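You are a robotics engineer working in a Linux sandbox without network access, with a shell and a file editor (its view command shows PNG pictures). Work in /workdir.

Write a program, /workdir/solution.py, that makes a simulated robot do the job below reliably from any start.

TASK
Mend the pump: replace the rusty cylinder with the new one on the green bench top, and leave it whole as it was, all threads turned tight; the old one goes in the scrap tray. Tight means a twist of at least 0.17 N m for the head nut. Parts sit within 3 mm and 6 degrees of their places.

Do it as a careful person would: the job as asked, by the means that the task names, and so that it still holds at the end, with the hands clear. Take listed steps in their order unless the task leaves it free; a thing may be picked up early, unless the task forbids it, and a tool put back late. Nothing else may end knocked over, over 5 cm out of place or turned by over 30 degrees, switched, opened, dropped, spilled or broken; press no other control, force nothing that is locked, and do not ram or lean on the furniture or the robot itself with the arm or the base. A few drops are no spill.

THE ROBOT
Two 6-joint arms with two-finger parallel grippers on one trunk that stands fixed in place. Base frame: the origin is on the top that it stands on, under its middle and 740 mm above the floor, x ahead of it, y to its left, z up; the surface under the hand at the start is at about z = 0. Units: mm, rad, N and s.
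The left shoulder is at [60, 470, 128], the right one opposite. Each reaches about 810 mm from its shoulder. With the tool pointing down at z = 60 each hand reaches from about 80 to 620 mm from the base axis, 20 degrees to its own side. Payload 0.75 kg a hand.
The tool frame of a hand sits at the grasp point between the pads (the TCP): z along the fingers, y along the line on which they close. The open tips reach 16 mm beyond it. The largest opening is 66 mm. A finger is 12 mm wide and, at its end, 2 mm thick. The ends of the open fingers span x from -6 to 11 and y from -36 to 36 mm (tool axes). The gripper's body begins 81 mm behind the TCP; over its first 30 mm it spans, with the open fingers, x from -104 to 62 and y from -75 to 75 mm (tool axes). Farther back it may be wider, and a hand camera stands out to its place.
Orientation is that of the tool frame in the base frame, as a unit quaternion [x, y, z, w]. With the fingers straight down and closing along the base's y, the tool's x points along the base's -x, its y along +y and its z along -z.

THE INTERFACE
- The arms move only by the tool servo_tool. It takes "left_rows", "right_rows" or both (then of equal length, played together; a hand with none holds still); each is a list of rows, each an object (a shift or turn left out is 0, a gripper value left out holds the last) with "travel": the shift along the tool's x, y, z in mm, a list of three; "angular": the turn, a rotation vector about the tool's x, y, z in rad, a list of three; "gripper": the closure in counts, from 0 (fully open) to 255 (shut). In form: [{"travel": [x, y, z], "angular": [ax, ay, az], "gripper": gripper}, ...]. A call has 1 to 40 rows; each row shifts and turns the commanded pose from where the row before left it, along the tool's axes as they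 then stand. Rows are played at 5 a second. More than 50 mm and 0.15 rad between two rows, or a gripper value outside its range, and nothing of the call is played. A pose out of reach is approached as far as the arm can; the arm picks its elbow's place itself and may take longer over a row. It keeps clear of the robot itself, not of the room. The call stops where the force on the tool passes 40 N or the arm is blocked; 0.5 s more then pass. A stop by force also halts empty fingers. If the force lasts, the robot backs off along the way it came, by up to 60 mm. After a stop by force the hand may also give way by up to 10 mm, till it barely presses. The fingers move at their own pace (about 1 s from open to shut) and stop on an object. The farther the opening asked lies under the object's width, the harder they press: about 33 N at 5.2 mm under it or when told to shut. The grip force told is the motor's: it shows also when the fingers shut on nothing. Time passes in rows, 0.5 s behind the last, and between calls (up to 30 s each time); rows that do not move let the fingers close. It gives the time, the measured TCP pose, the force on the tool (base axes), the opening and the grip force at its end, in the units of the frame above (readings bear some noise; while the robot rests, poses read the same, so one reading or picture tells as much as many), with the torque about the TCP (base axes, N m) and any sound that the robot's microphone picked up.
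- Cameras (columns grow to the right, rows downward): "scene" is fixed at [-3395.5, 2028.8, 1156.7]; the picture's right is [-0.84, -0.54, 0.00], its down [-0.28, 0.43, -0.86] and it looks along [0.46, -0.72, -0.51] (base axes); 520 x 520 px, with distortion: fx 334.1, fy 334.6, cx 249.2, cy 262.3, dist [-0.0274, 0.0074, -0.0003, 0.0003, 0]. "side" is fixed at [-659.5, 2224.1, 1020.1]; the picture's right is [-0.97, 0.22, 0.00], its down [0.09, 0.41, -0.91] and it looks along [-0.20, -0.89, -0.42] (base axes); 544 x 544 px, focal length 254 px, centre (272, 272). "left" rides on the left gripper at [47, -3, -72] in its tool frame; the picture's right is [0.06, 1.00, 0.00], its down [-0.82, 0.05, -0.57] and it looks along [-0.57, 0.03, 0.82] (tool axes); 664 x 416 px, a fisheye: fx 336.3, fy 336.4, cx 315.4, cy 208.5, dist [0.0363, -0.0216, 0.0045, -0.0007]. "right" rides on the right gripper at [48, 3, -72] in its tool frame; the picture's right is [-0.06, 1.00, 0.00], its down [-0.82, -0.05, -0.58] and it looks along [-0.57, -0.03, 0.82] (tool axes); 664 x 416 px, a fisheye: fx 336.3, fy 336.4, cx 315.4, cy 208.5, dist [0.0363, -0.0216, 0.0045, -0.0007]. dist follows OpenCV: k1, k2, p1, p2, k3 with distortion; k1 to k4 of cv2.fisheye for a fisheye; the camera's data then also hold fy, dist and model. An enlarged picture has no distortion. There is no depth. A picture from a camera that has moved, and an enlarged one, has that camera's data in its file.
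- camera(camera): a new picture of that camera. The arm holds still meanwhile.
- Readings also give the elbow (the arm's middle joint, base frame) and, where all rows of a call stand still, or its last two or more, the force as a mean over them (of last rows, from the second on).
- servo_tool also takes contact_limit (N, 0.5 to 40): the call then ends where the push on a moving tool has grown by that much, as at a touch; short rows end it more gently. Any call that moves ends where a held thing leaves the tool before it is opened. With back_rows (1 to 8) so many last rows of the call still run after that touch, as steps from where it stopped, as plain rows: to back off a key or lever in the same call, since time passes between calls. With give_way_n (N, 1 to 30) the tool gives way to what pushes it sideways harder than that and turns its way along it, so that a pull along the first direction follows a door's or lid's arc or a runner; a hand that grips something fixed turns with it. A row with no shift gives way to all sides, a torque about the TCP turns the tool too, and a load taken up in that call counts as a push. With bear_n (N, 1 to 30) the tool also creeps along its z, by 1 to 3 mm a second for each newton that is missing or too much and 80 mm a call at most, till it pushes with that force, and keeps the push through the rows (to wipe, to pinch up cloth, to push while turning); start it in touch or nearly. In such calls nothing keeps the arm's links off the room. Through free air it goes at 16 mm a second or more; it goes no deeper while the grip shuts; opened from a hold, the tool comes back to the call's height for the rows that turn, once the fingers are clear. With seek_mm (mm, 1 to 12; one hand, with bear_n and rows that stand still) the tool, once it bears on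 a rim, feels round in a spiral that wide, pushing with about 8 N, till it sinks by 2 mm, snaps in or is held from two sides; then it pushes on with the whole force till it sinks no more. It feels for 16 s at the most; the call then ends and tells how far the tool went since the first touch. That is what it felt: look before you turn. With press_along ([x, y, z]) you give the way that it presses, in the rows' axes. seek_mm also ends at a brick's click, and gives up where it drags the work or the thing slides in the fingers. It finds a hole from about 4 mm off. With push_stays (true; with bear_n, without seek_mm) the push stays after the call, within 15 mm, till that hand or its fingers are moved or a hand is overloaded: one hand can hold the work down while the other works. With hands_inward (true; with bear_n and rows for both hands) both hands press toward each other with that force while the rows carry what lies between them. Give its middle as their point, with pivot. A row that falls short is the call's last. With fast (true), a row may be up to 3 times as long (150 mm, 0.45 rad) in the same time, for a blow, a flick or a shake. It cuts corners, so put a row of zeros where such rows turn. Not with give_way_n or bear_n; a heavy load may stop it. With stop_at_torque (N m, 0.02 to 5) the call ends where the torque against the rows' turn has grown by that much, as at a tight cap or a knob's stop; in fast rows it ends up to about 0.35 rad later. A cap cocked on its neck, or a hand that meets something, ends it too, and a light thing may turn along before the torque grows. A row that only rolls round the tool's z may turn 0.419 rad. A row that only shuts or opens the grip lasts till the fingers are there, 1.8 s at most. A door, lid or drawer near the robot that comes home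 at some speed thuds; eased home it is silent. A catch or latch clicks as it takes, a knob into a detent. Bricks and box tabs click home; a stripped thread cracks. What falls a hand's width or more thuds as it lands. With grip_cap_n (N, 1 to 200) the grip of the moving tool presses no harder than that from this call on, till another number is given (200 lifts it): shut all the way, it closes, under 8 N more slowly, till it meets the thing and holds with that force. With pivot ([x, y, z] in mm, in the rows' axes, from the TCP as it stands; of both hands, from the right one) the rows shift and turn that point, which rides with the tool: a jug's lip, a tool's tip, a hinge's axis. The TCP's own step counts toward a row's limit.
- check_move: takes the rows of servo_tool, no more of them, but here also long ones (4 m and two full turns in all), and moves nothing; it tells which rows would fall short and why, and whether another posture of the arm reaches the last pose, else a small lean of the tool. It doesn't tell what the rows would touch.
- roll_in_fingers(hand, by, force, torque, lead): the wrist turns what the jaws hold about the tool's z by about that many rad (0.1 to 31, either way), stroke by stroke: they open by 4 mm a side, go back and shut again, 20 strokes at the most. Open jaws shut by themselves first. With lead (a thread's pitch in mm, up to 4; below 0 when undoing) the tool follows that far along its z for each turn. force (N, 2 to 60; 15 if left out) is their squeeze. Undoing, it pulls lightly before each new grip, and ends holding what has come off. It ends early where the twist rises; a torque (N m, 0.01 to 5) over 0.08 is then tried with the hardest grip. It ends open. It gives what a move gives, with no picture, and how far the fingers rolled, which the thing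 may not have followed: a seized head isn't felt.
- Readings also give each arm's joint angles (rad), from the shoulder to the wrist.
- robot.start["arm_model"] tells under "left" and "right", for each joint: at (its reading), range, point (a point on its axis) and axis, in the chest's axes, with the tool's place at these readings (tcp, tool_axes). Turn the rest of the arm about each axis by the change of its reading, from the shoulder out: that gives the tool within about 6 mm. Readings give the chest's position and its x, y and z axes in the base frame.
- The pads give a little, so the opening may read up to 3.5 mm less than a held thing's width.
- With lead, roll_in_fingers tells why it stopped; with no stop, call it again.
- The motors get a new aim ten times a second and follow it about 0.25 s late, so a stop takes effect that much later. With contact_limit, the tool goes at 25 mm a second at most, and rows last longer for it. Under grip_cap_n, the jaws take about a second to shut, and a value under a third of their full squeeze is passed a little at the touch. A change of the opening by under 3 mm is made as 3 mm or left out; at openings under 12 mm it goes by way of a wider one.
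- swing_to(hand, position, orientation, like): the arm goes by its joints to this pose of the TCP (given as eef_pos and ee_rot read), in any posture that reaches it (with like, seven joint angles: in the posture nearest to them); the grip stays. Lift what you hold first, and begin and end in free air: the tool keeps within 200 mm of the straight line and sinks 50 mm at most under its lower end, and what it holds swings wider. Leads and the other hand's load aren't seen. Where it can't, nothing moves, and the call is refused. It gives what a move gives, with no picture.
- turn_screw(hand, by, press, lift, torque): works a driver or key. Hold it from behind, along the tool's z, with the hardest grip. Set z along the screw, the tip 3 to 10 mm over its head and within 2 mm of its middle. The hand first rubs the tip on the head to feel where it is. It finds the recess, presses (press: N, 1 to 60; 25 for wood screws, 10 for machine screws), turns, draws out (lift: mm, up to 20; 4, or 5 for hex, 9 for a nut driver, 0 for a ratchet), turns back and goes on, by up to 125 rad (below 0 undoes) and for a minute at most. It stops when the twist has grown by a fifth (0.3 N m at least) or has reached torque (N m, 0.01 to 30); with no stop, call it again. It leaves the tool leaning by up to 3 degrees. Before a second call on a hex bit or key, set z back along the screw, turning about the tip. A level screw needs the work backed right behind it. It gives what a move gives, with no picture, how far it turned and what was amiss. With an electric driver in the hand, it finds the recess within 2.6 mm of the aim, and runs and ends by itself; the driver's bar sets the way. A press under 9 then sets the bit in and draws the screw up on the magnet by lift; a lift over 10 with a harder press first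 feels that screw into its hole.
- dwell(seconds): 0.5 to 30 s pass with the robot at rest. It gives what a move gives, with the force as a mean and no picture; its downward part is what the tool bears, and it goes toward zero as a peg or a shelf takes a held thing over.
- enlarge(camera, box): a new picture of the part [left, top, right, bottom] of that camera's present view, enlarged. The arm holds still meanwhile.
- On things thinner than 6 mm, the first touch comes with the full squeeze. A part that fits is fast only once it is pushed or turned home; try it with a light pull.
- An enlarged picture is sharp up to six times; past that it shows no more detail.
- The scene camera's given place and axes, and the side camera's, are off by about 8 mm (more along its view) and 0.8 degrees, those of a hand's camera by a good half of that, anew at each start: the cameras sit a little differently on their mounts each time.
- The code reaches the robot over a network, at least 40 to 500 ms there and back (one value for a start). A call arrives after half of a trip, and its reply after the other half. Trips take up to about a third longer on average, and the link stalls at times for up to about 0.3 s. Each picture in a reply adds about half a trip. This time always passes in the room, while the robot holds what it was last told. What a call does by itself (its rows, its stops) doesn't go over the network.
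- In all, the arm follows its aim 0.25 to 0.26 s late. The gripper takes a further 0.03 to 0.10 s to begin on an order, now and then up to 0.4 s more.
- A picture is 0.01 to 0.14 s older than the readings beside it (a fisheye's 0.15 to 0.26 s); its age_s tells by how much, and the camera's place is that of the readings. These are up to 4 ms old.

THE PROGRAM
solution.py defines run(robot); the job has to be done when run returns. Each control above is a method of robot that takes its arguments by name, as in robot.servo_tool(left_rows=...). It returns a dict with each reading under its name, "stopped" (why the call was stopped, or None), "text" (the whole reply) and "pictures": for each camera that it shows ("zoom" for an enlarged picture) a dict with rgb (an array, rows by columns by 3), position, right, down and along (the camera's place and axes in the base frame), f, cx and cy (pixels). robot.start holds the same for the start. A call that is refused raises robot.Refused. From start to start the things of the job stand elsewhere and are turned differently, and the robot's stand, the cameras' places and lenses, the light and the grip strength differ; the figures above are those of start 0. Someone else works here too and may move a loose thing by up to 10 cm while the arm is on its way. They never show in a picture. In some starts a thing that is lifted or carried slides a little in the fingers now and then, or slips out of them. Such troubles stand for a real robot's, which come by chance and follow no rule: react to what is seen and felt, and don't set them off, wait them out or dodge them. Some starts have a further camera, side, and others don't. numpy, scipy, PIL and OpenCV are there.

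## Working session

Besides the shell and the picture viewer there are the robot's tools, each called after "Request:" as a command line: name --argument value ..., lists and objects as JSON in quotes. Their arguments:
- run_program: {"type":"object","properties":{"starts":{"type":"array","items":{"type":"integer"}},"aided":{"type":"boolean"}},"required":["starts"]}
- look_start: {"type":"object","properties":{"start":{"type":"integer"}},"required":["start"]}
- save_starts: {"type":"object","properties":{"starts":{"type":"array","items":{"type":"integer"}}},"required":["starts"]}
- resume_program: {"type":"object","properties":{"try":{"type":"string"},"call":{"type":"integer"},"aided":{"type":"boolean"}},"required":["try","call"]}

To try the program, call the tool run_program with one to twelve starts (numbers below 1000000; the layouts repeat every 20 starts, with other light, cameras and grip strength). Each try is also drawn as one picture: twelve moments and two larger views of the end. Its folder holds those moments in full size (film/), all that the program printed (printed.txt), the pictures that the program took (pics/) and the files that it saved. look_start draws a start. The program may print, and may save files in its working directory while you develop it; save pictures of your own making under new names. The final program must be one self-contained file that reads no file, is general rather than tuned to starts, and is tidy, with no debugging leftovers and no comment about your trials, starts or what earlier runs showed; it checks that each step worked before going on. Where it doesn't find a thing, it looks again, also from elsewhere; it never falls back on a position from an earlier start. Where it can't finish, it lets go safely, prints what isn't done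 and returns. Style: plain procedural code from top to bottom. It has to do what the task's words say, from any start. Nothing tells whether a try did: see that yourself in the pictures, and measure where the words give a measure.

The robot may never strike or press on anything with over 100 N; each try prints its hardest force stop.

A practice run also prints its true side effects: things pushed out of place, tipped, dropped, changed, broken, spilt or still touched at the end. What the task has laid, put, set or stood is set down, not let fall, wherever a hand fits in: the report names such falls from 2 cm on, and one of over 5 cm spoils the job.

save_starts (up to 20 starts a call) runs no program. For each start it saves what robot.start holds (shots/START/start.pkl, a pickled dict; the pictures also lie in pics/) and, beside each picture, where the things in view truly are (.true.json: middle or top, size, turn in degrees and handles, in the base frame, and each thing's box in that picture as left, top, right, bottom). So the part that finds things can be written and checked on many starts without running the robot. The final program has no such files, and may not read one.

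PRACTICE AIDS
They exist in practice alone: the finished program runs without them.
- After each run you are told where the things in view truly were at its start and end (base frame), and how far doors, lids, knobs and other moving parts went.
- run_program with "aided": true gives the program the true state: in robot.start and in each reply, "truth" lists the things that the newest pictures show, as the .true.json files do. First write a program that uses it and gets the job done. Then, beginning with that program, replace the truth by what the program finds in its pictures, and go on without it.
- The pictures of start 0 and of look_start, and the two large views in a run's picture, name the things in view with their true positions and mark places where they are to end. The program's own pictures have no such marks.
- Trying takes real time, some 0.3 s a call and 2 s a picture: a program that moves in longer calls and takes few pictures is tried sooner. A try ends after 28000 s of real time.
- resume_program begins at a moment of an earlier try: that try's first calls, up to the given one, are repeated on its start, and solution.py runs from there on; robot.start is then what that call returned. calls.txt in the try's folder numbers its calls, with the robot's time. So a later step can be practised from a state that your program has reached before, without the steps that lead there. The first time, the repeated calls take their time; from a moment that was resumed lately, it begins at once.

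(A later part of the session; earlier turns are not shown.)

```bash
cd /workdir && cat src/a_geom.py src/b_shapes.py src/c_vision.py
```

```text
"""Replace the rusty cylinder of a twin-head compressor pump with the new one.

All places are in the pump's frame: the origin is on the bench under its middle, x runs along a head's studs, y from
head to head and z up. Units are mm, rad and N. The arms' readings are only rough, so the true pose of a hand comes
from fitting the edges of the pump's known shape to the pictures of that hand's camera.
"""
import cv2
import numpy as np
from scipy.optimize import least_squares
from scipy.spatial import ConvexHull
from scipy.spatial.transform import Rotation

inv = np.linalg.inv
norm = np.linalg.norm
DICE = np.random.default_rng(0)


class Trouble(Exception):
    """The job cannot go on."""


class Setback(Trouble):
    """A step went wrong in a way that another attempt may mend."""


# ---------------------------------------------------------------- poses

def pose_of(place=(0, 0, 0), turn=(0, 0, 0)):
    pose = np.eye(4)
    pose[:3, :3] = cv2.Rodrigues(np.array(turn, float))[0]
    pose[:3, 3] = place
    return pose


def nudge(step):
    return pose_of(step[:3], step[3:])


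def shifted(pose, x=0, y=0, z=0):
    return pose_of((x, y, z)) @ pose


def stepped(pose, step):
    """The pose shifted and turned about its own origin, in the outer axes."""
    new = pose_of(turn=step[3:]) @ pose
    new[:3, 3] = pose[:3, 3] + step[:3]
    return new


def gap(start, end):
    """The step that takes one pose to the other."""
    turn = Rotation.from_matrix(end[:3, :3] @ start[:3, :3].T).as_rotvec()
    return np.r_[end[:3, 3] - start[:3, 3], turn]


def carry(pose, points):
    """Points in the outer frame; a stack of poses gives a stack of points."""
    return points @ np.swapaxes(pose[..., :3, :3], -1, -2) + (pose[:, None, :3, 3] if pose.ndim > 2 else pose[:3, 3])


def yaw_of(pose):
    return np.arctan2(-pose[0, 1], pose[1, 1])


def tilt_of(pose):
    return np.arccos(np.clip(pose[2, 2], -1, 1))


def upright(place, yaw=0):
    return pose_of(place, (0, 0, yaw))


def hand_at(place, yaw=0, lean=0):
    """A tool that points down, with its camera looking towards yaw; a lean raises the camera's view."""
    return upright(place, yaw) @ pose_of(turn=(0, np.pi - lean, 0))


def grid(*axes):
    """All steps made of the given values of x, y, z and the three turns."""
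    return np.stack(np.meshgrid(*axes, indexing="ij"), -1).reshape(-1, 6).astype(float)


def span(half, step):
    return np.arange(-half, half + step / 2, step)


# ---------------------------------------------------------------- shapes
# A thing has edges (points with tangents), rods (round bars, seen by their outline) and convex solids; its sides and
# barrels are further edges and rods, which count only when it may have fallen over. Its state is "fixed" on the pump,
# "loose", "held", "lost", or "riding" on another part. Of a part are also known the width and the height at which the
# fingertips pinch it, and the turns that leave it looking the same (its twins). A "warm" thing is red, rusty or of
# brass or copper; one that "mirrors" the bench shows only a part of its outline.

HEAD_Y, STUD_X, STUD_TOP, PISTON_TOP = 95, 39, 194, 133
CYLINDER_Z, PLATE_Z, GASKET_Z, NUT_Z, PORT_TOP, PIPE_Z = 100, 150, 158, 184, 189, 224
NUT_H, THREAD, PITCH, LEG = 20, 6.3, 1.0, 48
TIP = 16
FORM = ("edges", "rods", "sides", "barrels", "solids", "corners")
ROUND = np.array([upright((0, 0, 0), yaw) for yaw in np.arange(24) * np.pi / 12])
TWOFOLD = ROUND[::12]


def line(start, end, count):
    start, end = np.array(start, float), np.array(end, float)
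    points = np.linspace(start, end, count + 2)[1:-1]
    return np.c_[points, np.tile((end - start) / norm(end - start), (count, 1))]


def ring(x, y, z, radius, count):
    angle = np.arange(count) * 2 * np.pi / count
    cos, sin = np.cos(angle), np.sin(angle)
    return np.c_[x + radius * cos, y + radius * sin, z + 0 * cos, -sin, cos, 0 * cos]


def oblong(x, y, z, spacing):
    corners = [(-x, -y, z), (x, -y, z), (x, y, z), (-x, y, z)]
    return [line(a, b, int(norm(np.subtract(a, b)) / spacing)) for a, b in zip(corners, corners[1:] + corners[:1])]


def block(xs, ys, zs):
    return np.array([(x, y, z) for x in xs for y in ys for z in zs])


def post(x, y, radius, zs):
    return np.vstack([ring(x, y, z, radius, 16)[:, :3] for z in zs])


def uprights(x, y, low, high, count):
    return [line((a, b, low), (a, b, high), count) for a in (-x, x) for b in (-y, y)]


def holes(z):
    return [ring(x, 0, z, 3.95, 16) for x in (-STUD_X, STUD_X)]


def barrel(low, high, radius, count):
    return (0, 0, low), (0, 0, high), radius, count


def thing(kind, pose, edges, solids, rods=(), sides=(), barrels=(), **facts):
    planes = [np.unique(ConvexHull(points).equations.round(5), axis=0) for points in solids]
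    return {"kind": kind, "pose": pose, "seat": pose, "state": "loose", "edges": np.vstack(edges), "rods": list(rods),
            "sides": list(sides), "barrels": list(barrels), "solids": planes, "tumbled": False,
            "corners": np.unique(np.vstack(solids), axis=0), "core": solids[0].mean(0), **facts}


def pump_body():
    edges = oblong(65.1, 170.1, 8, 6) + [ring(x, y, 8.5, 3.5, 8) for x in (-55, 55) for y in (-158, 158)]
    motor = post(0, 52, 45, (-160, 160))[:, [0, 2, 1]]
    solids = [block((-65, 65), (-170, 170), (0, 8)), motor, block((-50, -40), (-40, 40), (30, 72))]
    rods = []
    for y in (-HEAD_Y, HEAD_Y):
        edges += [ring(0, y, PISTON_TOP, 19.5, 28), ring(0, y, 128.2, 22, 28), ring(0, y, 133.3, 3.55, 12)]
        solids += [block((-48, 48), (y - 34, y + 34), (8, CYLINDER_Z)), post(0, y, 20, (116, 132))]
        for x in (-STUD_X, STUD_X):
            edges.append(ring(x, y, STUD_TOP + 0.2, 2, 16))
            solids.append(post(x, y, 2.9, (CYLINDER_Z, STUD_TOP - 0.5)))
            rods.append(((x, y, CYLINDER_Z + 3), (x, y, STUD_TOP), 2.95, 18))
    return thing("body", np.eye(4), edges, solids, rods)


def cylinder_shape(pose):
    edges = [ring(0, 0, 50, 27.55, 48), ring(0, 0, 50, 23.95, 24), ring(0, 0, 48.5, 22.45, 48)]
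    sides = [edge * (1, 1, -1, 1, 1, 1) + (0, 0, 50, 0, 0, 0) for edge in edges]
    profile = ((-0.2, 24.2), (-0.2, 27.5), (1.6, 22.6), (48.4, 22.6), (50.2, 24.2), (50.2, 27.5))
    wall = np.stack([ring(0, 0, z, radius, 12)[:, :3] for z, radius in profile], 1)
    solids = [np.vstack(pair) for pair in zip(wall, np.roll(wall, 1, 0))]
    return thing("cylinder", pose, edges, solids, sides=sides, barrels=[barrel(0, 50, 27.55, 12)],
                 width=54.6, pinch=30, middle=25, twins=ROUND, reversible=True)


def plate_shape(pose):
    sides = [*oblong(50, 27.95, 0, 4), *holes(0), *uprights(50, 27.95, 0, 8, 2),
             ring(0, 0, 8, 9.6, 36), ring(0, 0, 0, 5, 12)]
    return thing("plate", pose, oblong(50, 27.95, 8, 4) + holes(8), [block((-50, 50), (-28, 28), (0, 8))], sides=sides,
                 width=55.5, thickness=7, pinch=3, middle=4, twins=TWOFOLD)


def valve_shape(pose):
    """The origin is that of the plate in whose pocket the valve sits."""
    edges = [ring(0, 0, 18.2, 3.95, 24)]
    sides = [ring(0, 0, 18, 7, 16), ring(0, 0, 16, 9, 24), ring(0, 0, 4.4, 8.6, 24)]
    solids = [np.vstack([post(0, 0, 8.8, (4, 16)), post(0, 0, 7, [18])])]
    return thing("valve", pose, edges, solids, sides=sides, barrels=[barrel(5, 16, 9, 5)],
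                 width=17.5, thickness=13, pinch=9.5, middle=11, twins=ROUND, warm=True)


def gasket_shape(pose):
    edges = [*oblong(51.15, 29.2, 0, 6), *oblong(27, 21, 4, 4), *holes(4)]
    sides = [*oblong(51.15, 29.2, 4, 6), *oblong(27, 21, 0, 6), *holes(0)]
    solids = [block(xs, ys, (-0.5, 4)) for side in (-1, 1) for xs, ys in (
        ((-51.2, 51.2), (side * 21, side * 29.2)), ((side * 27, side * 51.2), (-29.2, 29.2)))]
    return thing("gasket", pose, edges, solids, sides=sides, warm=True, reversible=True,
                 width=57.9, thickness=3, ends=(39.1, 23.8), pinch=0, middle=2, twins=TWOFOLD)


def cover_shape(pose):
    """The origin is that of the gasket on which the cover sits."""
    edges = [ring(0, 0, 31.2, 9.6, 24)]
    for side in (-1, 1):
        edges += [line((side * 50, -28, 26), (side * 50, 28, 26), 16), ring(side * STUD_X, 0, 26, 4, 16)]
        for a, b in ((-50, -22.6), (-12.6, 12.6), (22.6, 50)):
            edges.append(line((a, side * 27.95, 26), (b, side * 27.95, 26), 7))
        for x in (12.55, 15.65, 19.55, 22.65):
            edges.append(line((side * x, -28, 26), (side * x, 28, 26), 8))
    sides = [*oblong(50, 27.95, 4, 4), *oblong(24, 19.5, 4, 5), *holes(4), *uprights(50, 27.95, 4, 26, 5)]
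    solids = [block((-50, 50), (-28, 28), (4, 26)), post(0, 0, 9.5, (15, 31))]
    return thing("cover", pose, edges, solids, sides=sides,
                 width=55.5, thickness=21.5, pinch=12, middle=15, twins=TWOFOLD)


def nut_shape(pose):
    edges = [ring(0, 0, NUT_H + 0.2, 11.55, 36), ring(0, 0, NUT_H + 0.2, 3.2, 20)]
    sides = [ring(0, 0, 9.8, 11.55, 36), ring(0, 0, 0, 7.5, 24), ring(0, 0, 0, 3.8, 14)]
    solids = [post(0, 0, 12.3, (10, NUT_H)), post(0, 0, 7.5, (0, 10))]
    return thing("nut", pose, edges, solids, sides=sides, barrels=[barrel(10, NUT_H, 12.2, 5), barrel(0, 10, 7.5, 5)],
                 width=22.6, pinch=5, middle=15, twins=ROUND, rough=0.4)


def pipe_shape(pose):
    """The origin is in the middle of the bar, which runs along x; the legs point down."""
    bend = 15
    rods = [((bend - HEAD_Y, 0, 0), (HEAD_Y - bend, 0, 0), 5, 36)]
    edges, solids = [], [post(0, 0, 5.1, np.linspace(-88, 88, 9))[:, [2, 0, 1]]]
    for side in (-1, 1):
        arc = [(side * (HEAD_Y - bend + bend * np.sin(a)), 0, bend * (np.cos(a) - 1)) for a in np.arange(5) * np.pi / 8]
        rods += [(start, end, 5, 2) for start, end in zip(arc, arc[1:])]
        rods.append((arc[-1], (side * HEAD_Y, 0, -LEG), 5, 12))
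        edges.append(ring(side * HEAD_Y, 0, -LEG, 5, 12))
        solids.append(post(side * HEAD_Y, 0, 5.1, (-LEG - 0.5, -8)))
    return thing("pipe", pose, edges, solids, rods, width=7.7, pinch=-10, middle=0, twins=TWOFOLD, warm=True)


def tray_shape(pose):
    solids = [block((-60, 60), (-50, 50), (0, 4))]
    for side in (-1, 1):
        solids += [block((side * 57, side * 60), (-50, 50), (0, 25)), block((-60, 60), (side * 47, side * 50), (0, 25))]
    edges = np.vstack([*oblong(59.9, 49.9, 24.9, 5), *oblong(56.9, 46.9, 24.9, 5), *oblong(59.9, 49.9, 0.5, 8)])
    straight = (np.abs(edges[:, :2]) < (52, 42)).any(1)
    return thing("tray", pose, [edges[straight]], solids, middle=12, twins=TWOFOLD, warm=True, rough=0.5)


def finger_shape(opening, pose):
    edges, solids = [], []
    for side in (-1, 1):
        flip = np.array([1, side, 1])
        out = np.array([0, opening / 2, 0])
        for a, b, count in (((7, -0.1, TIP), (0.5, -0.1, TIP), 8), ((-1.17, -0.1, TIP), (-23.1, 6.07, -45), 30),
                            ((8.65, 2, TIP), (16, 17.53, -20), 16)):
            edges.append(line((a + out) * flip, (b + out) * flip, count))
        blade = [(9.7, -0.8, 17), (-2.2, -0.8, 17), (9.7, 3, 17), (-2.2, 3, 17),
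                 (22.5, 5.4, -45), (-24.5, 5.4, -45), (22.5, 30, -45), (-24.5, 30, -45)]
        solids.append((blade + out) * flip)
        solids.append(block((-25, 33), (side * (opening / 2 + 4.5), side * (opening / 2 + 45)), (-80, -42)))
    return thing("fingers", pose, edges, solids)


def stack(base, rider):
    """Make one shape of a part and the one that rides on it; a grip on the lower one lifts both."""
    base["bare"], base["rider"], rider["state"] = {key: base[key] for key in FORM}, rider, "riding"
    for key in FORM:
        base[key] = base[key] + rider[key] if isinstance(base[key], list) else np.vstack([base[key], rider[key]])


def lose(shape):
    """Note that a thing is no longer where it was thought to be, nor its rider sure to be on it."""
    shape["state"] = "lost"
    if "bare" in shape:
        shape.update(shape.pop("bare"))
        shape["rider"].update(state="lost", pose=shape["pose"])


def come_to_rest(shape, within):
    """Note whether a thing stands upright or has fallen over, and take the plainest of its like poses."""
    pose, down, is_round = shape["pose"], pose_of((0, 0, -shape["middle"])), len(shape["twins"]) == len(ROUND)
    if "reversible" in shape and pose[2, 2] < 0:
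        pose = pose @ inv(down) @ pose_of(turn=(np.pi, 0, 0)) @ down
    shape["tumbled"] = tilt_of(pose) > within
    if not shape["tumbled"]:
        pose = upright(middle_of(shape, pose), 0 if is_round else np.arctan2(pose[1, 0], pose[0, 0])) @ down
        pose = shifted(pose, z=-lowest(shape, pose) * (abs(lowest(shape, pose)) < 3.5))
    elif is_round:
        pose = pose @ upright((0, 0, 0), np.arctan2(pose[2, 1], pose[2, 0]))
    shape["pose"] = pose


def whole_pump():
    scene = {"body": pump_body(), "pipe": pipe_shape(upright((0, 0, PIPE_Z), np.pi / 2))}
    for side in (-1, 1):
        for shape, x, z in ((cylinder_shape, 0, CYLINDER_Z), (plate_shape, 0, PLATE_Z), (valve_shape, 0, PLATE_Z),
                            (gasket_shape, 0, GASKET_Z), (cover_shape, 0, GASKET_Z)):
            part = shape(upright((x, side * HEAD_Y, z)))
            scene[part["kind"], side] = part
        for end in (-1, 1):
            scene["nut", side, end] = {**nut_shape(upright((end * STUD_X, side * HEAD_Y, NUT_Z))), "screwed": True}
    for shape in scene.values():
        shape["state"] = "fixed"
    for side in (-1, 1):
        stack(scene["plate", side], scene["valve", side])
        stack(scene["gasket", side], scene["cover", side])
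    return scene


def rusty_side(scene):
    return 1 if "warm" in scene["cylinder", 1] else -1


def present(scene, *but):
    """The things whose places are known."""
    return [shape for shape in scene.values()
            if shape["state"] in ("fixed", "loose") and not any(shape is other for other in but)]


def lowest(shape, pose=None):
    return carry(shape["pose"] if pose is None else pose, shape["corners"])[..., 2].min(-1)


def gap_to(shape, points):
    """About how far points lie outside a thing."""
    local = carry(inv(shape["pose"]), points)
    gaps = np.maximum(shape["corners"].min(0) - local, local - shape["corners"].max(0)).max(-1)
    near = gaps < 40
    gaps[near] = np.min([(local[near] @ planes[:, :3].T + planes[:, 3]).max(-1) for planes in shape["solids"]], 0)
    return gaps


def middle_of(shape, pose=None):
    return carry(shape["pose"] if pose is None else pose, np.array([0, 0, shape["middle"]]))


def seated(shape):
    """Whether a part sits in its place on the pump; a cover that sits low has no gasket under it."""
    miss = shape["pose"][:3, 3] - shape["seat"][:3, 3]
    turned = abs(np.sin(yaw_of(shape["pose"]) - yaw_of(shape["seat"]))) > 0.07 and len(shape["twins"]) < len(ROUND)
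    sunk = miss[2] < -1.8 and shape["kind"] in ("gasket", "cover")
    return shape["state"] != "lost" and norm(miss) < 3 and tilt_of(shape["pose"]) < 0.06 and not (turned or sunk)


# ---------------------------------------------------------------- seeing

def project(picture, points):
    """Pixels of points that are given in the camera's axes."""
    x, y, z = np.moveaxis(points, -1, 0)
    if picture.get("model") == "fisheye":
        radius = np.hypot(x, y) + 1e-9
        angle = np.arctan2(radius, z)
        scale = angle * np.polyval([*picture["dist"][::-1], 1], np.minimum(angle, 1.6) ** 2) / radius
    else:
        scale = 1 / np.maximum(z, 1e-3)
    return np.stack([picture["cx"] + picture["f"] * scale * x,
                     picture["cy"] + picture.get("fy", picture["f"]) * scale * y], -1)


def in_view(picture, pixels):
    height, width = picture["rgb"].shape[:2]
    return (pixels > 3).all(-1) & (pixels[..., 0] < width - 4) & (pixels[..., 1] < height - 4)


def sample(image, pixels):
    flat = np.clip(pixels, -9, 9999).astype(np.float32).reshape(len(pixels), -1, 2)
    values = cv2.remap(image, flat[..., 0], flat[..., 1], cv2.INTER_CUBIC, borderMode=cv2.BORDER_REPLICATE)
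    return values.reshape(*pixels.shape[:-1], -1)


def hidden(points, eye, things):
    """Which points have a solid between them and the eye."""
    covered = np.zeros(len(points), bool)
    for other in things:
        back = inv(other["pose"])
        local = carry(back, points)
        towards = carry(back, eye) - local
        for planes in other["solids"]:
            room = -0.3 - planes[:, 3] - local @ planes[:, :3].T
            rate = towards @ planes[:, :3].T
            rate[np.abs(rate) < 1e-9] = 1e-9
            reach = room / rate
            covered |= np.where(rate < 0, reach, 0).max(1) < np.where(rate > 0, reach, 1).min(1).clip(max=1)
    return covered


def carry_edges(pose, edges):
    return np.c_[carry(pose, edges[:, :3]), edges[:, 3:] @ pose[:3, :3].T]


def outline(shape, eye):
    """A thing's edges and the outlines of its rods, as points and tangents in the outer frame."""
    parts, rods = [shape["edges"]], shape["rods"]
    if shape["tumbled"]:
        parts, rods = parts + shape["sides"], rods + shape["barrels"]
    eye = carry(inv(shape["pose"]), eye)
    for start, end, radius, count in rods:
        axis = line(start, end, count)
        across = np.cross(axis[0, 3:], eye - start)
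        towards = np.cross(across, axis[0, 3:])
        near = min(radius / norm(across), 1)
        for side in (-1, 1):
            offset = radius * (near * towards + side * np.sqrt(1 - near ** 2) * across) / norm(across)
            parts.append(axis + np.r_[offset, 0, 0, 0])
    return carry_edges(shape["pose"], np.vstack(parts))


def visible_edges(picture, shapes, screens):
    eye = picture["eye"][:3, 3]
    edges = np.vstack([outline(shape, eye) for shape in shapes])
    edges = edges[in_view(picture, project(picture, carry(inv(picture["eye"]), edges[:, :3])))]
    return edges[~hidden(edges[:, :3], eye, screens)]


def edge_pixels(picture, points, tangents):
    pixels = project(picture, points)
    along = project(picture, points + 0.1 * tangents) - pixels
    return pixels, along / (norm(along, axis=-1, keepdims=True) + 1e-9)


def nearest_edges(picture, pixels, along, reach):
    """How far across each expected edge the picture has one, and whether it has."""
    if "smooth" not in picture:
        picture["smooth"] = cv2.GaussianBlur(picture["rgb"].astype(np.float32), (0, 0), 0.6)
    across = along @ [[0, 1], [-1, 0]]
    steps = span(reach + 1.5, 0.5)
    probes = pixels[:, None] + steps[:, None] * across[:, None]
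    profile = sum(sample(picture["smooth"], probes + k * along[:, None]) for k in (-1.5, 0, 1.5)) / 3
    slope = norm(profile[:, 2:] - profile[:, :-2], axis=2) / np.sqrt(3)
    before, peak, after, steps = slope[:, :-2], slope[:, 1:-1], slope[:, 2:], steps[2:-2]
    merit = np.sqrt(peak) * np.exp(-0.5 * (steps / (0.6 * reach)) ** 2)
    merit *= (peak >= before) & (peak > after) & (peak > 3.5)
    best = np.arange(len(pixels)), merit.argmax(1)
    fine = 0.25 * (before - after)[best] / np.minimum((before - 2 * peak + after)[best], -1e-6)
    return across, steps[best[1]] + fine, merit[best] > 0


def edge_misses(picture, edges, pivot, step, reach):
    """For edges in the pivot's axes: how far off they show after a step, whether they show, and what a step does."""
    to_camera = inv(picture["eye"]) @ pivot
    view = to_camera @ nudge(step)
    pixels, along = edge_pixels(picture, carry(view, edges[:, :3]), edges[:, 3:] @ view[:3, :3].T)
    across, miss, found = nearest_edges(picture, pixels, along, reach)
    probes = project(picture, carry(np.array([to_camera @ nudge(step + d) for d in np.eye(6) * 1e-4]), edges[:, :3]))
    return miss, found & in_view(picture, pixels), ((probes - pixels) * across).sum(2).T / 1e-4


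def fit(pictures, shapes, screens, pivot, doubt, start=np.zeros(6), reaches=(5, 4, 3, 2, 2)):
    """Move shapes as one until their edges lie on those of the pictures.

    The step is taken in the pivot's axes, and doubt is how large each of its six parts is expected to be. Gives the
    motion, and the share and number of edge points that then agree.
    """
    step = np.array(start, float)
    motion = pivot @ nudge(step) @ inv(pivot)
    moved = [{**shape, "pose": motion @ shape["pose"]} for shape in shapes]
    views = []
    for picture in pictures:
        others = [other for other in (*screens, *picture["hand"]) if not any(other is shape for shape in shapes)]
        edges = visible_edges(picture, moved, others + (moved if screens else []))
        if len(edges) >= 8:
            views.append((picture, carry_edges(inv(motion @ pivot), edges)))
    if not views:
        return {"motion": motion, "share": 0.0, "count": 0}
    weights = np.diag(1 / np.square(doubt))
    for reach in reaches:
        miss, found, slopes = map(np.concatenate, zip(*(edge_misses(*view, pivot, step, reach) for view in views)))
        change, rough = np.zeros(6), shapes[0].get("rough", 0) * norm(slopes[:, :3], axis=1)
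        for _ in range(4):
            trust = found / (1 + (miss - slopes @ change) ** 2 / (reach ** 2 / 16 + rough ** 2)) / (0.64 + rough ** 2)
            change = np.linalg.solve(slopes.T * trust @ slopes + weights,
                                     slopes.T * trust @ miss - weights @ (step - start))
        step += change
        agree = found & (np.abs(miss - slopes @ change) < np.hypot(0.8, rough))
    return {"motion": pivot @ nudge(step) @ inv(pivot), "share": agree.mean(), "count": agree.sum()}


def edge_directions(picture, blur):
    """For each pixel the doubled angle of its edge, as a vector that is the longer the clearer the edge."""
    if ("directions", blur) not in picture:
        image = cv2.GaussianBlur(picture["rgb"].astype(np.float32), (0, 0), 0.8)
        right, down = cv2.Sobel(image, -1, 1, 0) / 8, cv2.Sobel(image, -1, 0, 1) / 8
        doubled = np.dstack([(down ** 2 - right ** 2).mean(2), (-2 * right * down).mean(2)])
        doubled /= norm(doubled, axis=2, keepdims=True) + 25
        picture["directions", blur] = cv2.GaussianBlur(doubled, (0, 0), blur) * picture["open"][..., None]
    return picture["directions", blur]


def likely_steps(picture, edges, pivot, steps, count, blur=1.5):
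    """Of many steps in the pivot's axes, the few distinct ones that lay the edges best on the picture's."""
    points, tangents = np.hsplit(carry_edges(inv(pivot), edges), 2)
    to_camera = inv(picture["eye"]) @ pivot
    directions = edge_directions(picture, blur)
    scores, marks = [], []
    for part in np.array_split(steps, 1 + len(steps) * len(edges) // 300000):
        turns = (to_camera[:3, :3] @ Rotation.from_rotvec(part[:, 3:]).as_matrix()).transpose(0, 2, 1)
        pixels, along = edge_pixels(picture, points @ turns + carry(to_camera, part[:, :3])[:, None], tangents @ turns)
        seen = in_view(picture, pixels)
        column, row = np.moveaxis(np.rint(pixels * seen[..., None]).astype(int), -1, 0)
        x, y = np.moveaxis(along, -1, 0)
        found = directions[row, column]
        scores.append((seen * (found[..., 0] * (x * x - y * y) + found[..., 1] * 2 * x * y)).sum(1))
        marks.append(pixels[:, ::max(1, len(edges) // 5)])
    scores, marks, best = np.concatenate(scores), np.concatenate(marks), []
    for _ in range(count):
        index = scores.argmax()
        best.append(steps[index])
        scores[norm(marks - marks[index], axis=2).max(1) < 4 * blur] = -np.inf
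    return best


def search(pictures, shapes, screens, pivot, doubt, steps, count=3, blur=1.5):
    """The best fit that starts from one of the steps that are most likely in the first picture."""
    edges = visible_edges(pictures[0], shapes, [*screens, *pictures[0]["hand"], *(shapes if screens else [])])
    starts = likely_steps(pictures[0], edges, pivot, steps, count, blur) if len(edges) else steps[:1] * 0
    return max((fit(pictures, shapes, screens, pivot, doubt, start) for start in starts), key=lambda f: f["count"])


def open_pixels(picture, opening, mount):
    """Which pixels the fingers leave free."""
    height, width = picture["rgb"].shape[:2]
    column, row = np.meshgrid(np.arange(0, width, 4) + 1.5, np.arange(0, height, 4) + 1.5)
    rays = pixel_rays(picture, np.c_[column.ravel(), row.ravel()])
    covered = hidden(rays * 200, np.zeros(3), [finger_shape(opening, inv(mount))]).reshape(column.shape)
    return cv2.resize((~covered).astype(np.uint8), (width, height), interpolation=cv2.INTER_NEAREST)


def pixel_rays(picture, pixels):
    flat = (pixels - [picture["cx"], picture["cy"]]) / [picture["f"], picture.get("fy", picture["f"])]
    radius = norm(flat, axis=-1, keepdims=True) + 1e-9
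    angle = np.arctan(radius)
    if picture.get("model") == "fisheye":
        for _ in range(8):
            angle = radius / np.polyval([*picture["dist"][::-1], 1], angle ** 2)
    return np.concatenate([np.sin(angle) * flat / radius, np.cos(angle)], -1)
```

```bash
cd /workdir && cat src/d_arm.py src/e_look.py
```

```text
# ---------------------------------------------------------------- the arms

JOINTS = [0, 1, 3, 4, 5, 6]
FRICTION = np.array([3, 17, 8, 3, 4.5, 4.5]) * 1e-3
CALIBRATION_DOUBT = np.array([300, 300, 2, 0.003, 0.003, 0.5, 1e-4, 0.04, 0.04, 0.05, 0.05, 0.05, 0.012, 0.012])


def new_arm(robot, name, scene, bench):
    """What is known of an arm: its chain, readings, aim, friction and calibration, and the world that it works in."""
    model, picture = robot.start["arm_model"][name], robot.start["pictures"][name]
    axes = np.array(model["axis"])[JOINTS]
    tool = pose_of(model["tcp"], Rotation.from_matrix(np.transpose(model["tool_axes"])).as_rotvec())
    chest = pose_of(robot.start["chest position"])
    view = Rotation.from_matrix(np.transpose([picture["right"], picture["down"], picture["along"]]))
    hand = pose_of(robot.start[name + "_eef_pos"], Rotation.from_quat(robot.start[name + "_ee_rot"]).as_rotvec())
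    arm = {"robot": robot, "name": name, "side": 1 if name == "left" else -1, "tool": chest @ tool,
           "axes": axes / norm(axes, axis=1, keepdims=True), "points": carry(chest, np.array(model["point"])[JOINTS]),
           "zero": np.array(model["at"])[JOINTS], "range": np.array(model["range"])[JOINTS],
           "mount": inv(hand) @ pose_of(picture["position"], view.as_rotvec()),
           "calibration": np.zeros(len(CALIBRATION_DOUBT)), "sightings": [], "local": None, "load": None,
           "friction": FRICTION.copy(), "aim doubt": np.full(6, 0.004), "stops": 0, "scene": scene, "bench": bench}
    note_readings(arm, robot.start)
    arm["aim"] = arm["joints"]
    return arm


def note_readings(arm, reply):
    name = arm["name"]
    arm["joints"], arm["opening"] = np.array(reply[name + "_joint angles"])[JOINTS], reply[name + "_grip_width"]
    arm["reply"] = reply


def chain(arm, joints):
    """The tool's pose in the base frame, and each joint's axis and a point on it."""
    pose, axes, points = np.eye(4), np.empty((6, 3)), np.empty((6, 3))
    for k, (axis, point, angle) in enumerate(zip(arm["axes"], arm["points"], joints - arm["zero"])):
        axes[k], points[k] = pose[:3, :3] @ axis, carry(pose, point)
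        turn = pose_of(turn=axis * angle)
        turn[:3, 3] = point - turn[:3, :3] @ point
        pose = pose @ turn
    return pose @ arm["tool"], axes, points


def jacobian(pose, axes, points):
    return np.vstack([np.cross(axes, pose[:3, 3] - points).T, axes.T])


def solve_chain(arm, pose, joints):
    for _ in range(40):
        links = chain(arm, joints)
        miss = gap(links[0], pose)
        if norm(miss[:3]) < 0.01 and norm(miss[3:]) < 1e-4:
            return joints
        change = np.linalg.solve(jacobian(*links), miss)
        joints = joints + change / max(1, np.abs(change).max() / 0.3)
    return None


def joint_errors(arm, joints, calibration):
    """By how much the joints truly differ from their readings: an offset each, and sag at shoulder and elbow."""
    points = chain(arm, joints)[2][:, :2]
    levers = np.array([norm(points[4] - points[1]) / 400 - 1, norm(points[4] - points[2]) / 290 - 1])
    return calibration[6:12] + np.r_[0, calibration[12:] * levers, 0, 0, 0]


def true_joints(arm, joints):
    errors = joint_errors(arm, joints, arm["calibration"])
    if arm["local"]:
        seen_at, rest = arm["local"]
        errors = errors + rest * np.exp(-np.sum((joints - seen_at)[:5] ** 2) / 0.4 ** 2)
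    return joints + errors


def tool_pose(arm):
    return nudge(arm["calibration"][:6]) @ chain(arm, true_joints(arm, arm["joints"]))[0]


def spare_reach(arm, poses):
    """How much farther than for these poses of the tool the wrist could get from the shoulder."""
    _, shoulder, elbow, _, wrist, _ = arm["points"]
    wrists = carry(inv(nudge(arm["calibration"][:6])) @ poses @ inv(arm["tool"]), wrist[None])[..., 0, :]
    return norm(elbow - shoulder) + norm(wrist - elbow) - norm(wrists - shoulder, axis=-1)


def joints_for(arm, pose, near):
    """The readings at which the tool truly has this pose, or None if it is out of reach."""
    if spare_reach(arm, pose) < 0:
        return None
    true = solve_chain(arm, inv(nudge(arm["calibration"][:6])) @ pose, true_joints(arm, near))
    if true is None:
        return None
    joints = true = (true + np.pi) % (2 * np.pi) - np.pi
    for _ in range(3):
        joints = joints + true - true_joints(arm, joints)
    low = np.minimum(arm["range"][:, 0] + 0.03, arm["joints"] - 0.002)
    high = np.maximum(arm["range"][:, 1] - 0.03, arm["joints"] + 0.002)
    return joints if ((joints > low) & (joints < high)).all() else None


def calibrate(arm, pose):
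    """Take in that the tool has been seen at this pose."""
    arm["sightings"].append((arm["joints"], pose))
    if len(arm["sightings"]) > 24:
        joints = np.array([joints for joints, _ in arm["sightings"]])
        nearest = (norm(joints[:, None] - joints, axis=2) + np.tri(len(joints)) * 9).min(1)
        del arm["sightings"][nearest.argmin()]
    scale = np.array([1, 1, 1, 300, 300, 300]) / 0.7
    for _ in range(3):
        calibration = arm["calibration"]
        base = nudge(calibration[:6])
        rows, misses = [np.diag(1 / CALIBRATION_DOUBT)], [-calibration / CALIBRATION_DOUBT]
        for joints, seen in arm["sightings"]:
            errors = joint_errors(arm, joints, calibration)
            tool, axes, points = chain(arm, joints + errors)
            tool = base @ tool
            by_joint = jacobian(tool, axes @ base[:3, :3].T, carry(base, points))
            by_turn = jacobian(tool, np.eye(3), base[:3, 3])
            levers = joint_errors(arm, joints, np.r_[np.zeros(12), 1, 1])[1:3]
            miss = gap(tool, seen) * scale
            trust = (1 + (norm(miss) / 4) ** 2) ** -0.5 if len(arm["sightings"]) > 6 else 1
            rows.append(np.c_[np.eye(6, 3), by_turn, by_joint, by_joint[:, 1:3] * levers] * scale[:, None] * trust)
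            misses.append(miss * trust)
        arm["calibration"] = calibration + np.linalg.lstsq(np.vstack(rows), np.concatenate(misses))[0]
    expected = arm["joints"] + joint_errors(arm, arm["joints"], arm["calibration"])
    true = solve_chain(arm, inv(nudge(arm["calibration"][:6])) @ pose, expected)
    arm["local"] = None if true is None else (arm["joints"], true - expected)


def send(arm, rows, **options):
    """Play rows; a stop is a setback, and so is a load that has left the fingers, even if they catch its rider."""
    for first in range(0, len(rows), 40):
        start, before = tool_pose(arm), arm["opening"]
        reply = arm["robot"].servo_tool(**{arm["name"] + "_rows": rows[first:first + 40]}, **options)
        note_readings(arm, reply)
        stop = reply["stopped"] or ("out of reach" in reply["text"] and "a pose is out of reach")
        if stop:
            arm["aim"], arm["aim doubt"] = arm["joints"], 2 * FRICTION
        load, left = arm["load"], "left the tool" in str(stop)
        rider = load and "bare" in load and load["rider"]
        caught = rider and (left or arm["opening"] < before - 1.4) and abs(arm["opening"] - rider["width"]) < 1.1
        if load and (caught or left or arm["opening"] < arm["held at"] / 2):
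            arm["load"], load["pose"] = None, tool_pose(arm) @ arm["grip"]
            load["trail"] = np.linspace(load["pose"] if left else start, load["pose"], 12)[:, :3, 3] * (1, 1, 0)
            lose(load)
            if caught:
                arm["load"], arm["held at"], rider["state"] = rider, arm["opening"], "held"
            raise Setback(f"the {load['kind']} slipped out of the fingers")
        if stop:
            arm["stops"] += 1
            raise Setback(stop) if arm["stops"] < 5 else Trouble(f"the {arm['name']} arm is stopped again and again")


def rows_through(arm, aims, most=(49, 0.148)):
    """Rows that take the arm from its present aim through these joint aims."""
    rows, poses = [], [chain(arm, aim)[0] for aim in [arm["aim"], *aims]]
    for start, end in zip(poses, poses[1:]):
        step = gap(start, end)
        parts = int(max(norm(step[:3]) / most[0], norm(step[3:]) / most[1])) + 1
        for part in range(parts):
            back = stepped(start, step * part / parts)[:3, :3].T
            rows.append({"travel": list(back @ step[:3] / parts), "angular": list(back @ step[3:] / parts)})
    return rows


def joint_path(arm, poses, pace, start=None):
    """Joint readings along straight lines through the poses, or None if a part of them is out of reach."""
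    path = [arm["joints"] if start is None else start]
    here = nudge(arm["calibration"][:6]) @ chain(arm, true_joints(arm, path[0]))[0]
    for pose in poses:
        step = gap(here, pose)
        count = int(max(norm(step[:3]) / pace, norm(step[3:]) / min(0.13, pace / 150))) + 1
        for part in range(1, count + 1):
            path.append(joints_for(arm, stepped(here, step * part / count), path[-1]))
            if path[-1] is None or np.abs(path[-1] - path[-2]).max() > 0.5:
                return None
        here = pose
    return path


def follow(arm, path, free=True, opening=None):
    """Run along a joint path, leading each joint by its friction, and let the joints rest at its end."""
    at, way, aims = path[0], np.zeros(6), []
    for joints in path[1:]:
        moving = np.abs(joints - at) > 0.0006
        way = np.where(moving, np.sign(joints - at), way)
        if not aims:
            aims.append(at + way * arm["friction"])
        at = np.where(moving, joints, at)
        aims.append(at + way * arm["friction"])
    rows = rows_through(arm, [*aims, aims[-1], at])
    if opening is not None:
        rows[0]["gripper"] = counts(opening)
    arm["aim"] = at
    send(arm, rows)
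    if free:
        learn_friction(arm, way, arm["joints"] - at, np.abs(at - path[0]))


def learn_friction(arm, way, overshoot, distance):
    """Share a free move's error between the aim, which is not read back, and the joints' friction."""
    stuck = (np.abs(overshoot + way * distance) < 0.0012) & (distance < 0.004)
    way = way * ~stuck
    doubt = arm["aim doubt"] ** 2 + (0.01 * norm(distance[:3])) ** 2 + 0.0008 ** 2
    gain = np.abs(way) * doubt / (doubt + (0.001 + 0.1 * FRICTION) ** 2)
    arm["aim"] = arm["aim"] + gain * overshoot
    arm["aim doubt"] = np.sqrt(doubt * (1 - gain))
    arm["friction"] = np.clip(arm["friction"] - 0.3 * (1 - gain) * way * overshoot, FRICTION / 3, FRICTION * 2)


def move(arm, *poses, pace=30, free=True, opening=None):
    path = joint_path(arm, poses, pace)
    if path is None:
        raise Setback(f"the {arm['name']} hand cannot reach {poses[-1][:3, 3].round()}")
    follow(arm, path, free, opening)


def settle(arm, pose, within=0.6):
    for _ in range(3):
        miss = gap(tool_pose(arm), pose)
        if norm(miss[:2]) < within and abs(miss[2]) < 1.5 * within and norm(miss[3:]) < 0.008:
            break
        move(arm, pose, pace=5)


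def counts(opening):
    return float(np.clip(255 * (1 - opening / 66), 0, 255))


def set_fingers(arm, opening):
    send(arm, [{"gripper": counts(opening)}, {}])


# ---------------------------------------------------------------- looking

HAND_DOUBT = np.array([1.2, 1.2, 1.2, 0.005, 0.005, 0.005])


def snapshot(arm):
    """A new picture, with the camera's pose as the readings give it and with what the hand holds."""
    picture = arm["robot"].camera(camera=arm["name"])["pictures"][arm["name"]]
    picture["open"] = open_pixels(picture, arm["opening"], arm["mount"])
    DEV["arm"] = arm  # DEV
    place_eye(arm, picture)
    return picture


def place_eye(arm, picture):
    tool = tool_pose(arm)
    picture["eye"] = tool @ arm["mount"]
    picture["hand"] = [finger_shape(arm["opening"], tool)]
    if arm["load"]:
        arm["load"]["pose"] = tool @ arm["grip"]
        picture["hand"].append(arm["load"])


def find_mount(arm, picture):
    """Correct the camera's place on the hand by where it sees the open fingers."""
    picture = {**picture, "eye": arm["mount"], "hand": [], "open": np.ones(picture["rgb"].shape[:2])}
    fingers = finger_shape(arm["opening"], np.eye(4))
    steps = grid(span(10, 1), span(10, 1), span(10, 1), 0, 0, 0)
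    found = search([picture], [fingers], [], arm["mount"], [5, 5, 5, 0.008, 0.008, 0.008], steps, blur=2)
    if found["share"] > 0.7:
        arm["mount"] = inv(found["motion"]) @ arm["mount"]
    return found["share"] > 0.7


def landmarks(scene):
    return [shape for shape in scene.values() if shape["state"] == "fixed"]


def look(arm, wide=False):
    """A new picture; where it shows enough of the pump, that tells the hand's true pose."""
    picture = snapshot(arm)
    marks, screens, eye = landmarks(arm["scene"]), present(arm["scene"]), picture["eye"]
    if wide:
        steps = grid(0, 0, 0, span(0.1, 0.007), span(0.1, 0.007), span(0.075, 0.025))
        eye = inv(search([picture], marks, screens, eye, HAND_DOUBT * 10, steps, 5, 2)["motion"]) @ eye
    found = fit([{**picture, "eye": eye}], marks, screens, eye, HAND_DOUBT * (4 if wide else 1))
    if found["share"] < 0.7 and not wide:
        steps = grid(span(6, 2), span(6, 2), 0, span(0.03, 0.006), span(0.03, 0.006), 0)
        other = search([picture], marks, screens, eye, HAND_DOUBT * 2, steps)
        found = other if other["count"] > 1.15 * found["count"] else found
    before = tool_pose(arm)  # DEV
    if found["share"] > 0.6 and found["count"] > 50:
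        calibrate(arm, inv(found["motion"]) @ eye @ inv(arm["mount"]))
        place_eye(arm, picture)
    trace("locate", arm, picture, f"{found['share']:.2f} {found['count']} {mm(gap(before, tool_pose(arm)))}")  # DEV
    return picture


def find_pump(arm, picture):
    """Search the whole picture for the pump and tie the arm's frame to it."""
    marks, above = landmarks(arm["scene"]), np.array([0, 0, 1e4])
    tops = np.vstack([outline(shape, above) for shape in marks])
    tops = tops[(tops[:, 2] > NUT_Z - 1) & ~hidden(tops[:, :3], above, marks)][::3]
    steps = grid(span(140, 4) + 190, span(200, 4), 0, 0, 0, span(0.18, 0.06))
    tilts = grid(0, 0, span(12, 6), span(0.1, 0.02), span(0.1, 0.02), span(0.03, 0.03))
    head, tries = pose_of((0, arm["side"] * HEAD_Y, NUT_Z)), []
    for step in likely_steps(picture, tops, np.eye(4), steps, 6, 2.5):
        eye = inv(nudge(step)) @ picture["eye"]
        view = {**picture, "eye": eye, "hand": [finger_shape(arm["opening"], eye @ inv(arm["mount"]))]}
        view["eye"] = inv(search([view], marks, marks, head, HAND_DOUBT * 10, tilts, 3, 2.5)["motion"]) @ eye
        found = fit([view], marks, marks, head, HAND_DOUBT * 10)
        tries.append({**found, "eye": inv(found["motion"]) @ view["eye"]})
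    best = max(tries, key=lambda found: found["count"])
    trace("find pump", arm, {**picture, "eye": best["eye"]}, f"{best['share']:.2f} {best['count']}")  # DEV
    if best["share"] < 0.6 or best["count"] < 150:
        return False
    calibrate(arm, best["eye"] @ inv(arm["mount"]))
    return True


def agrees(found, share=0.55):
    return found["share"] > share and found["count"] >= 20


def spot(pictures, scene, shape, share=0.55):
    """Fit a thing that lies near where it is thought to be, and keep its pose if the pictures bear it out."""
    tilt = 0.004 if tilt_of(shape["pose"]) < 0.03 else 0.04
    found = search(pictures, [shape], present(scene), pose_of(shape["pose"][:3, 3]), [3, 3, 1.5, tilt, tilt, 0.03],
                   grid(span(6, 1), span(6, 1), 0, 0, 0, 0))
    before = shape["pose"]  # DEV
    if agrees(found, share):
        shape["pose"] = found["motion"] @ shape["pose"]
    trace("spot", DEV["arm"], pictures[-1], f"{found['share']:.2f} {found['count']} {shape['kind']} {mm(gap(before, shape['pose']))} at {shape['pose'][:3, 3].round(1)}")  # DEV
    return agrees(found, share)


def in_pocket(pictures, scene, valve, plate):
    """Whether pictures show the valve in the plate's pocket."""
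    seen = {**valve, "pose": plate["pose"], "tumbled": True}
    return len(pictures) > 0 and spot(pictures, scene, seen) and norm(gap(plate["pose"], seen["pose"])[:3]) < 2.5


def confirm(arm, shape):
    """Look whether a thing is where it is thought to be, and a plate still has its valve."""
    pictures = [look(arm)]
    there = spot(pictures, arm["scene"], shape)
    if there and shape["kind"] == "plate" and "bare" in shape:
        there = in_pocket(pictures, arm["scene"], shape["rider"], shape)
    if not there:
        lose(shape)
        raise Setback(f"the {shape['kind']} is not where it was")


def check_grip(arm, pictures=None):
    """Fit the held part in pictures of either hand, and note how it lies in the fingers."""
    pictures = pictures or [look(arm)]
    load, tool = arm["load"], tool_pose(arm)
    load["pose"] = tool @ arm["grip"]
    tips = tool @ pose_of((0, 0, TIP))
    doubt = [2, 0.7, 1.5, 0.06 if load["kind"] == "pipe" else 0.01, 0.015 if load["kind"] == "nut" else 0.04, 0.01]
    doubt = np.multiply(doubt, len(pictures))
    screens = [*present(arm["scene"]), finger_shape(arm["opening"], tool)]
    found = fit(pictures, [load], screens, tips, doubt)
    if found["share"] < 0.8:
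        steps = grid(span(14, 1), 0, span(15, 1) + 5, 0, span(0.35, 0.05), 0)
        other = search(pictures, [load], screens, tips, doubt, steps, 5)
        found = other if other["count"] > 1.15 * found["count"] else found
    before = arm["grip"]  # DEV
    if agrees(found):
        load["pose"] = found["motion"] @ load["pose"]
        arm["grip"] = inv(tool) @ load["pose"]
    trace("grip", DEV["arm"], pictures[-1], f"{found['share']:.2f} {found['count']} {load['kind']} {mm(gap(before, arm['grip']))} at {load['pose'][:3, 3].round(1)} {np.degrees(tilt_of(load['pose'])):.1f}", [load])  # DEV
    truth(pictures[-1], load)  # DEV
```

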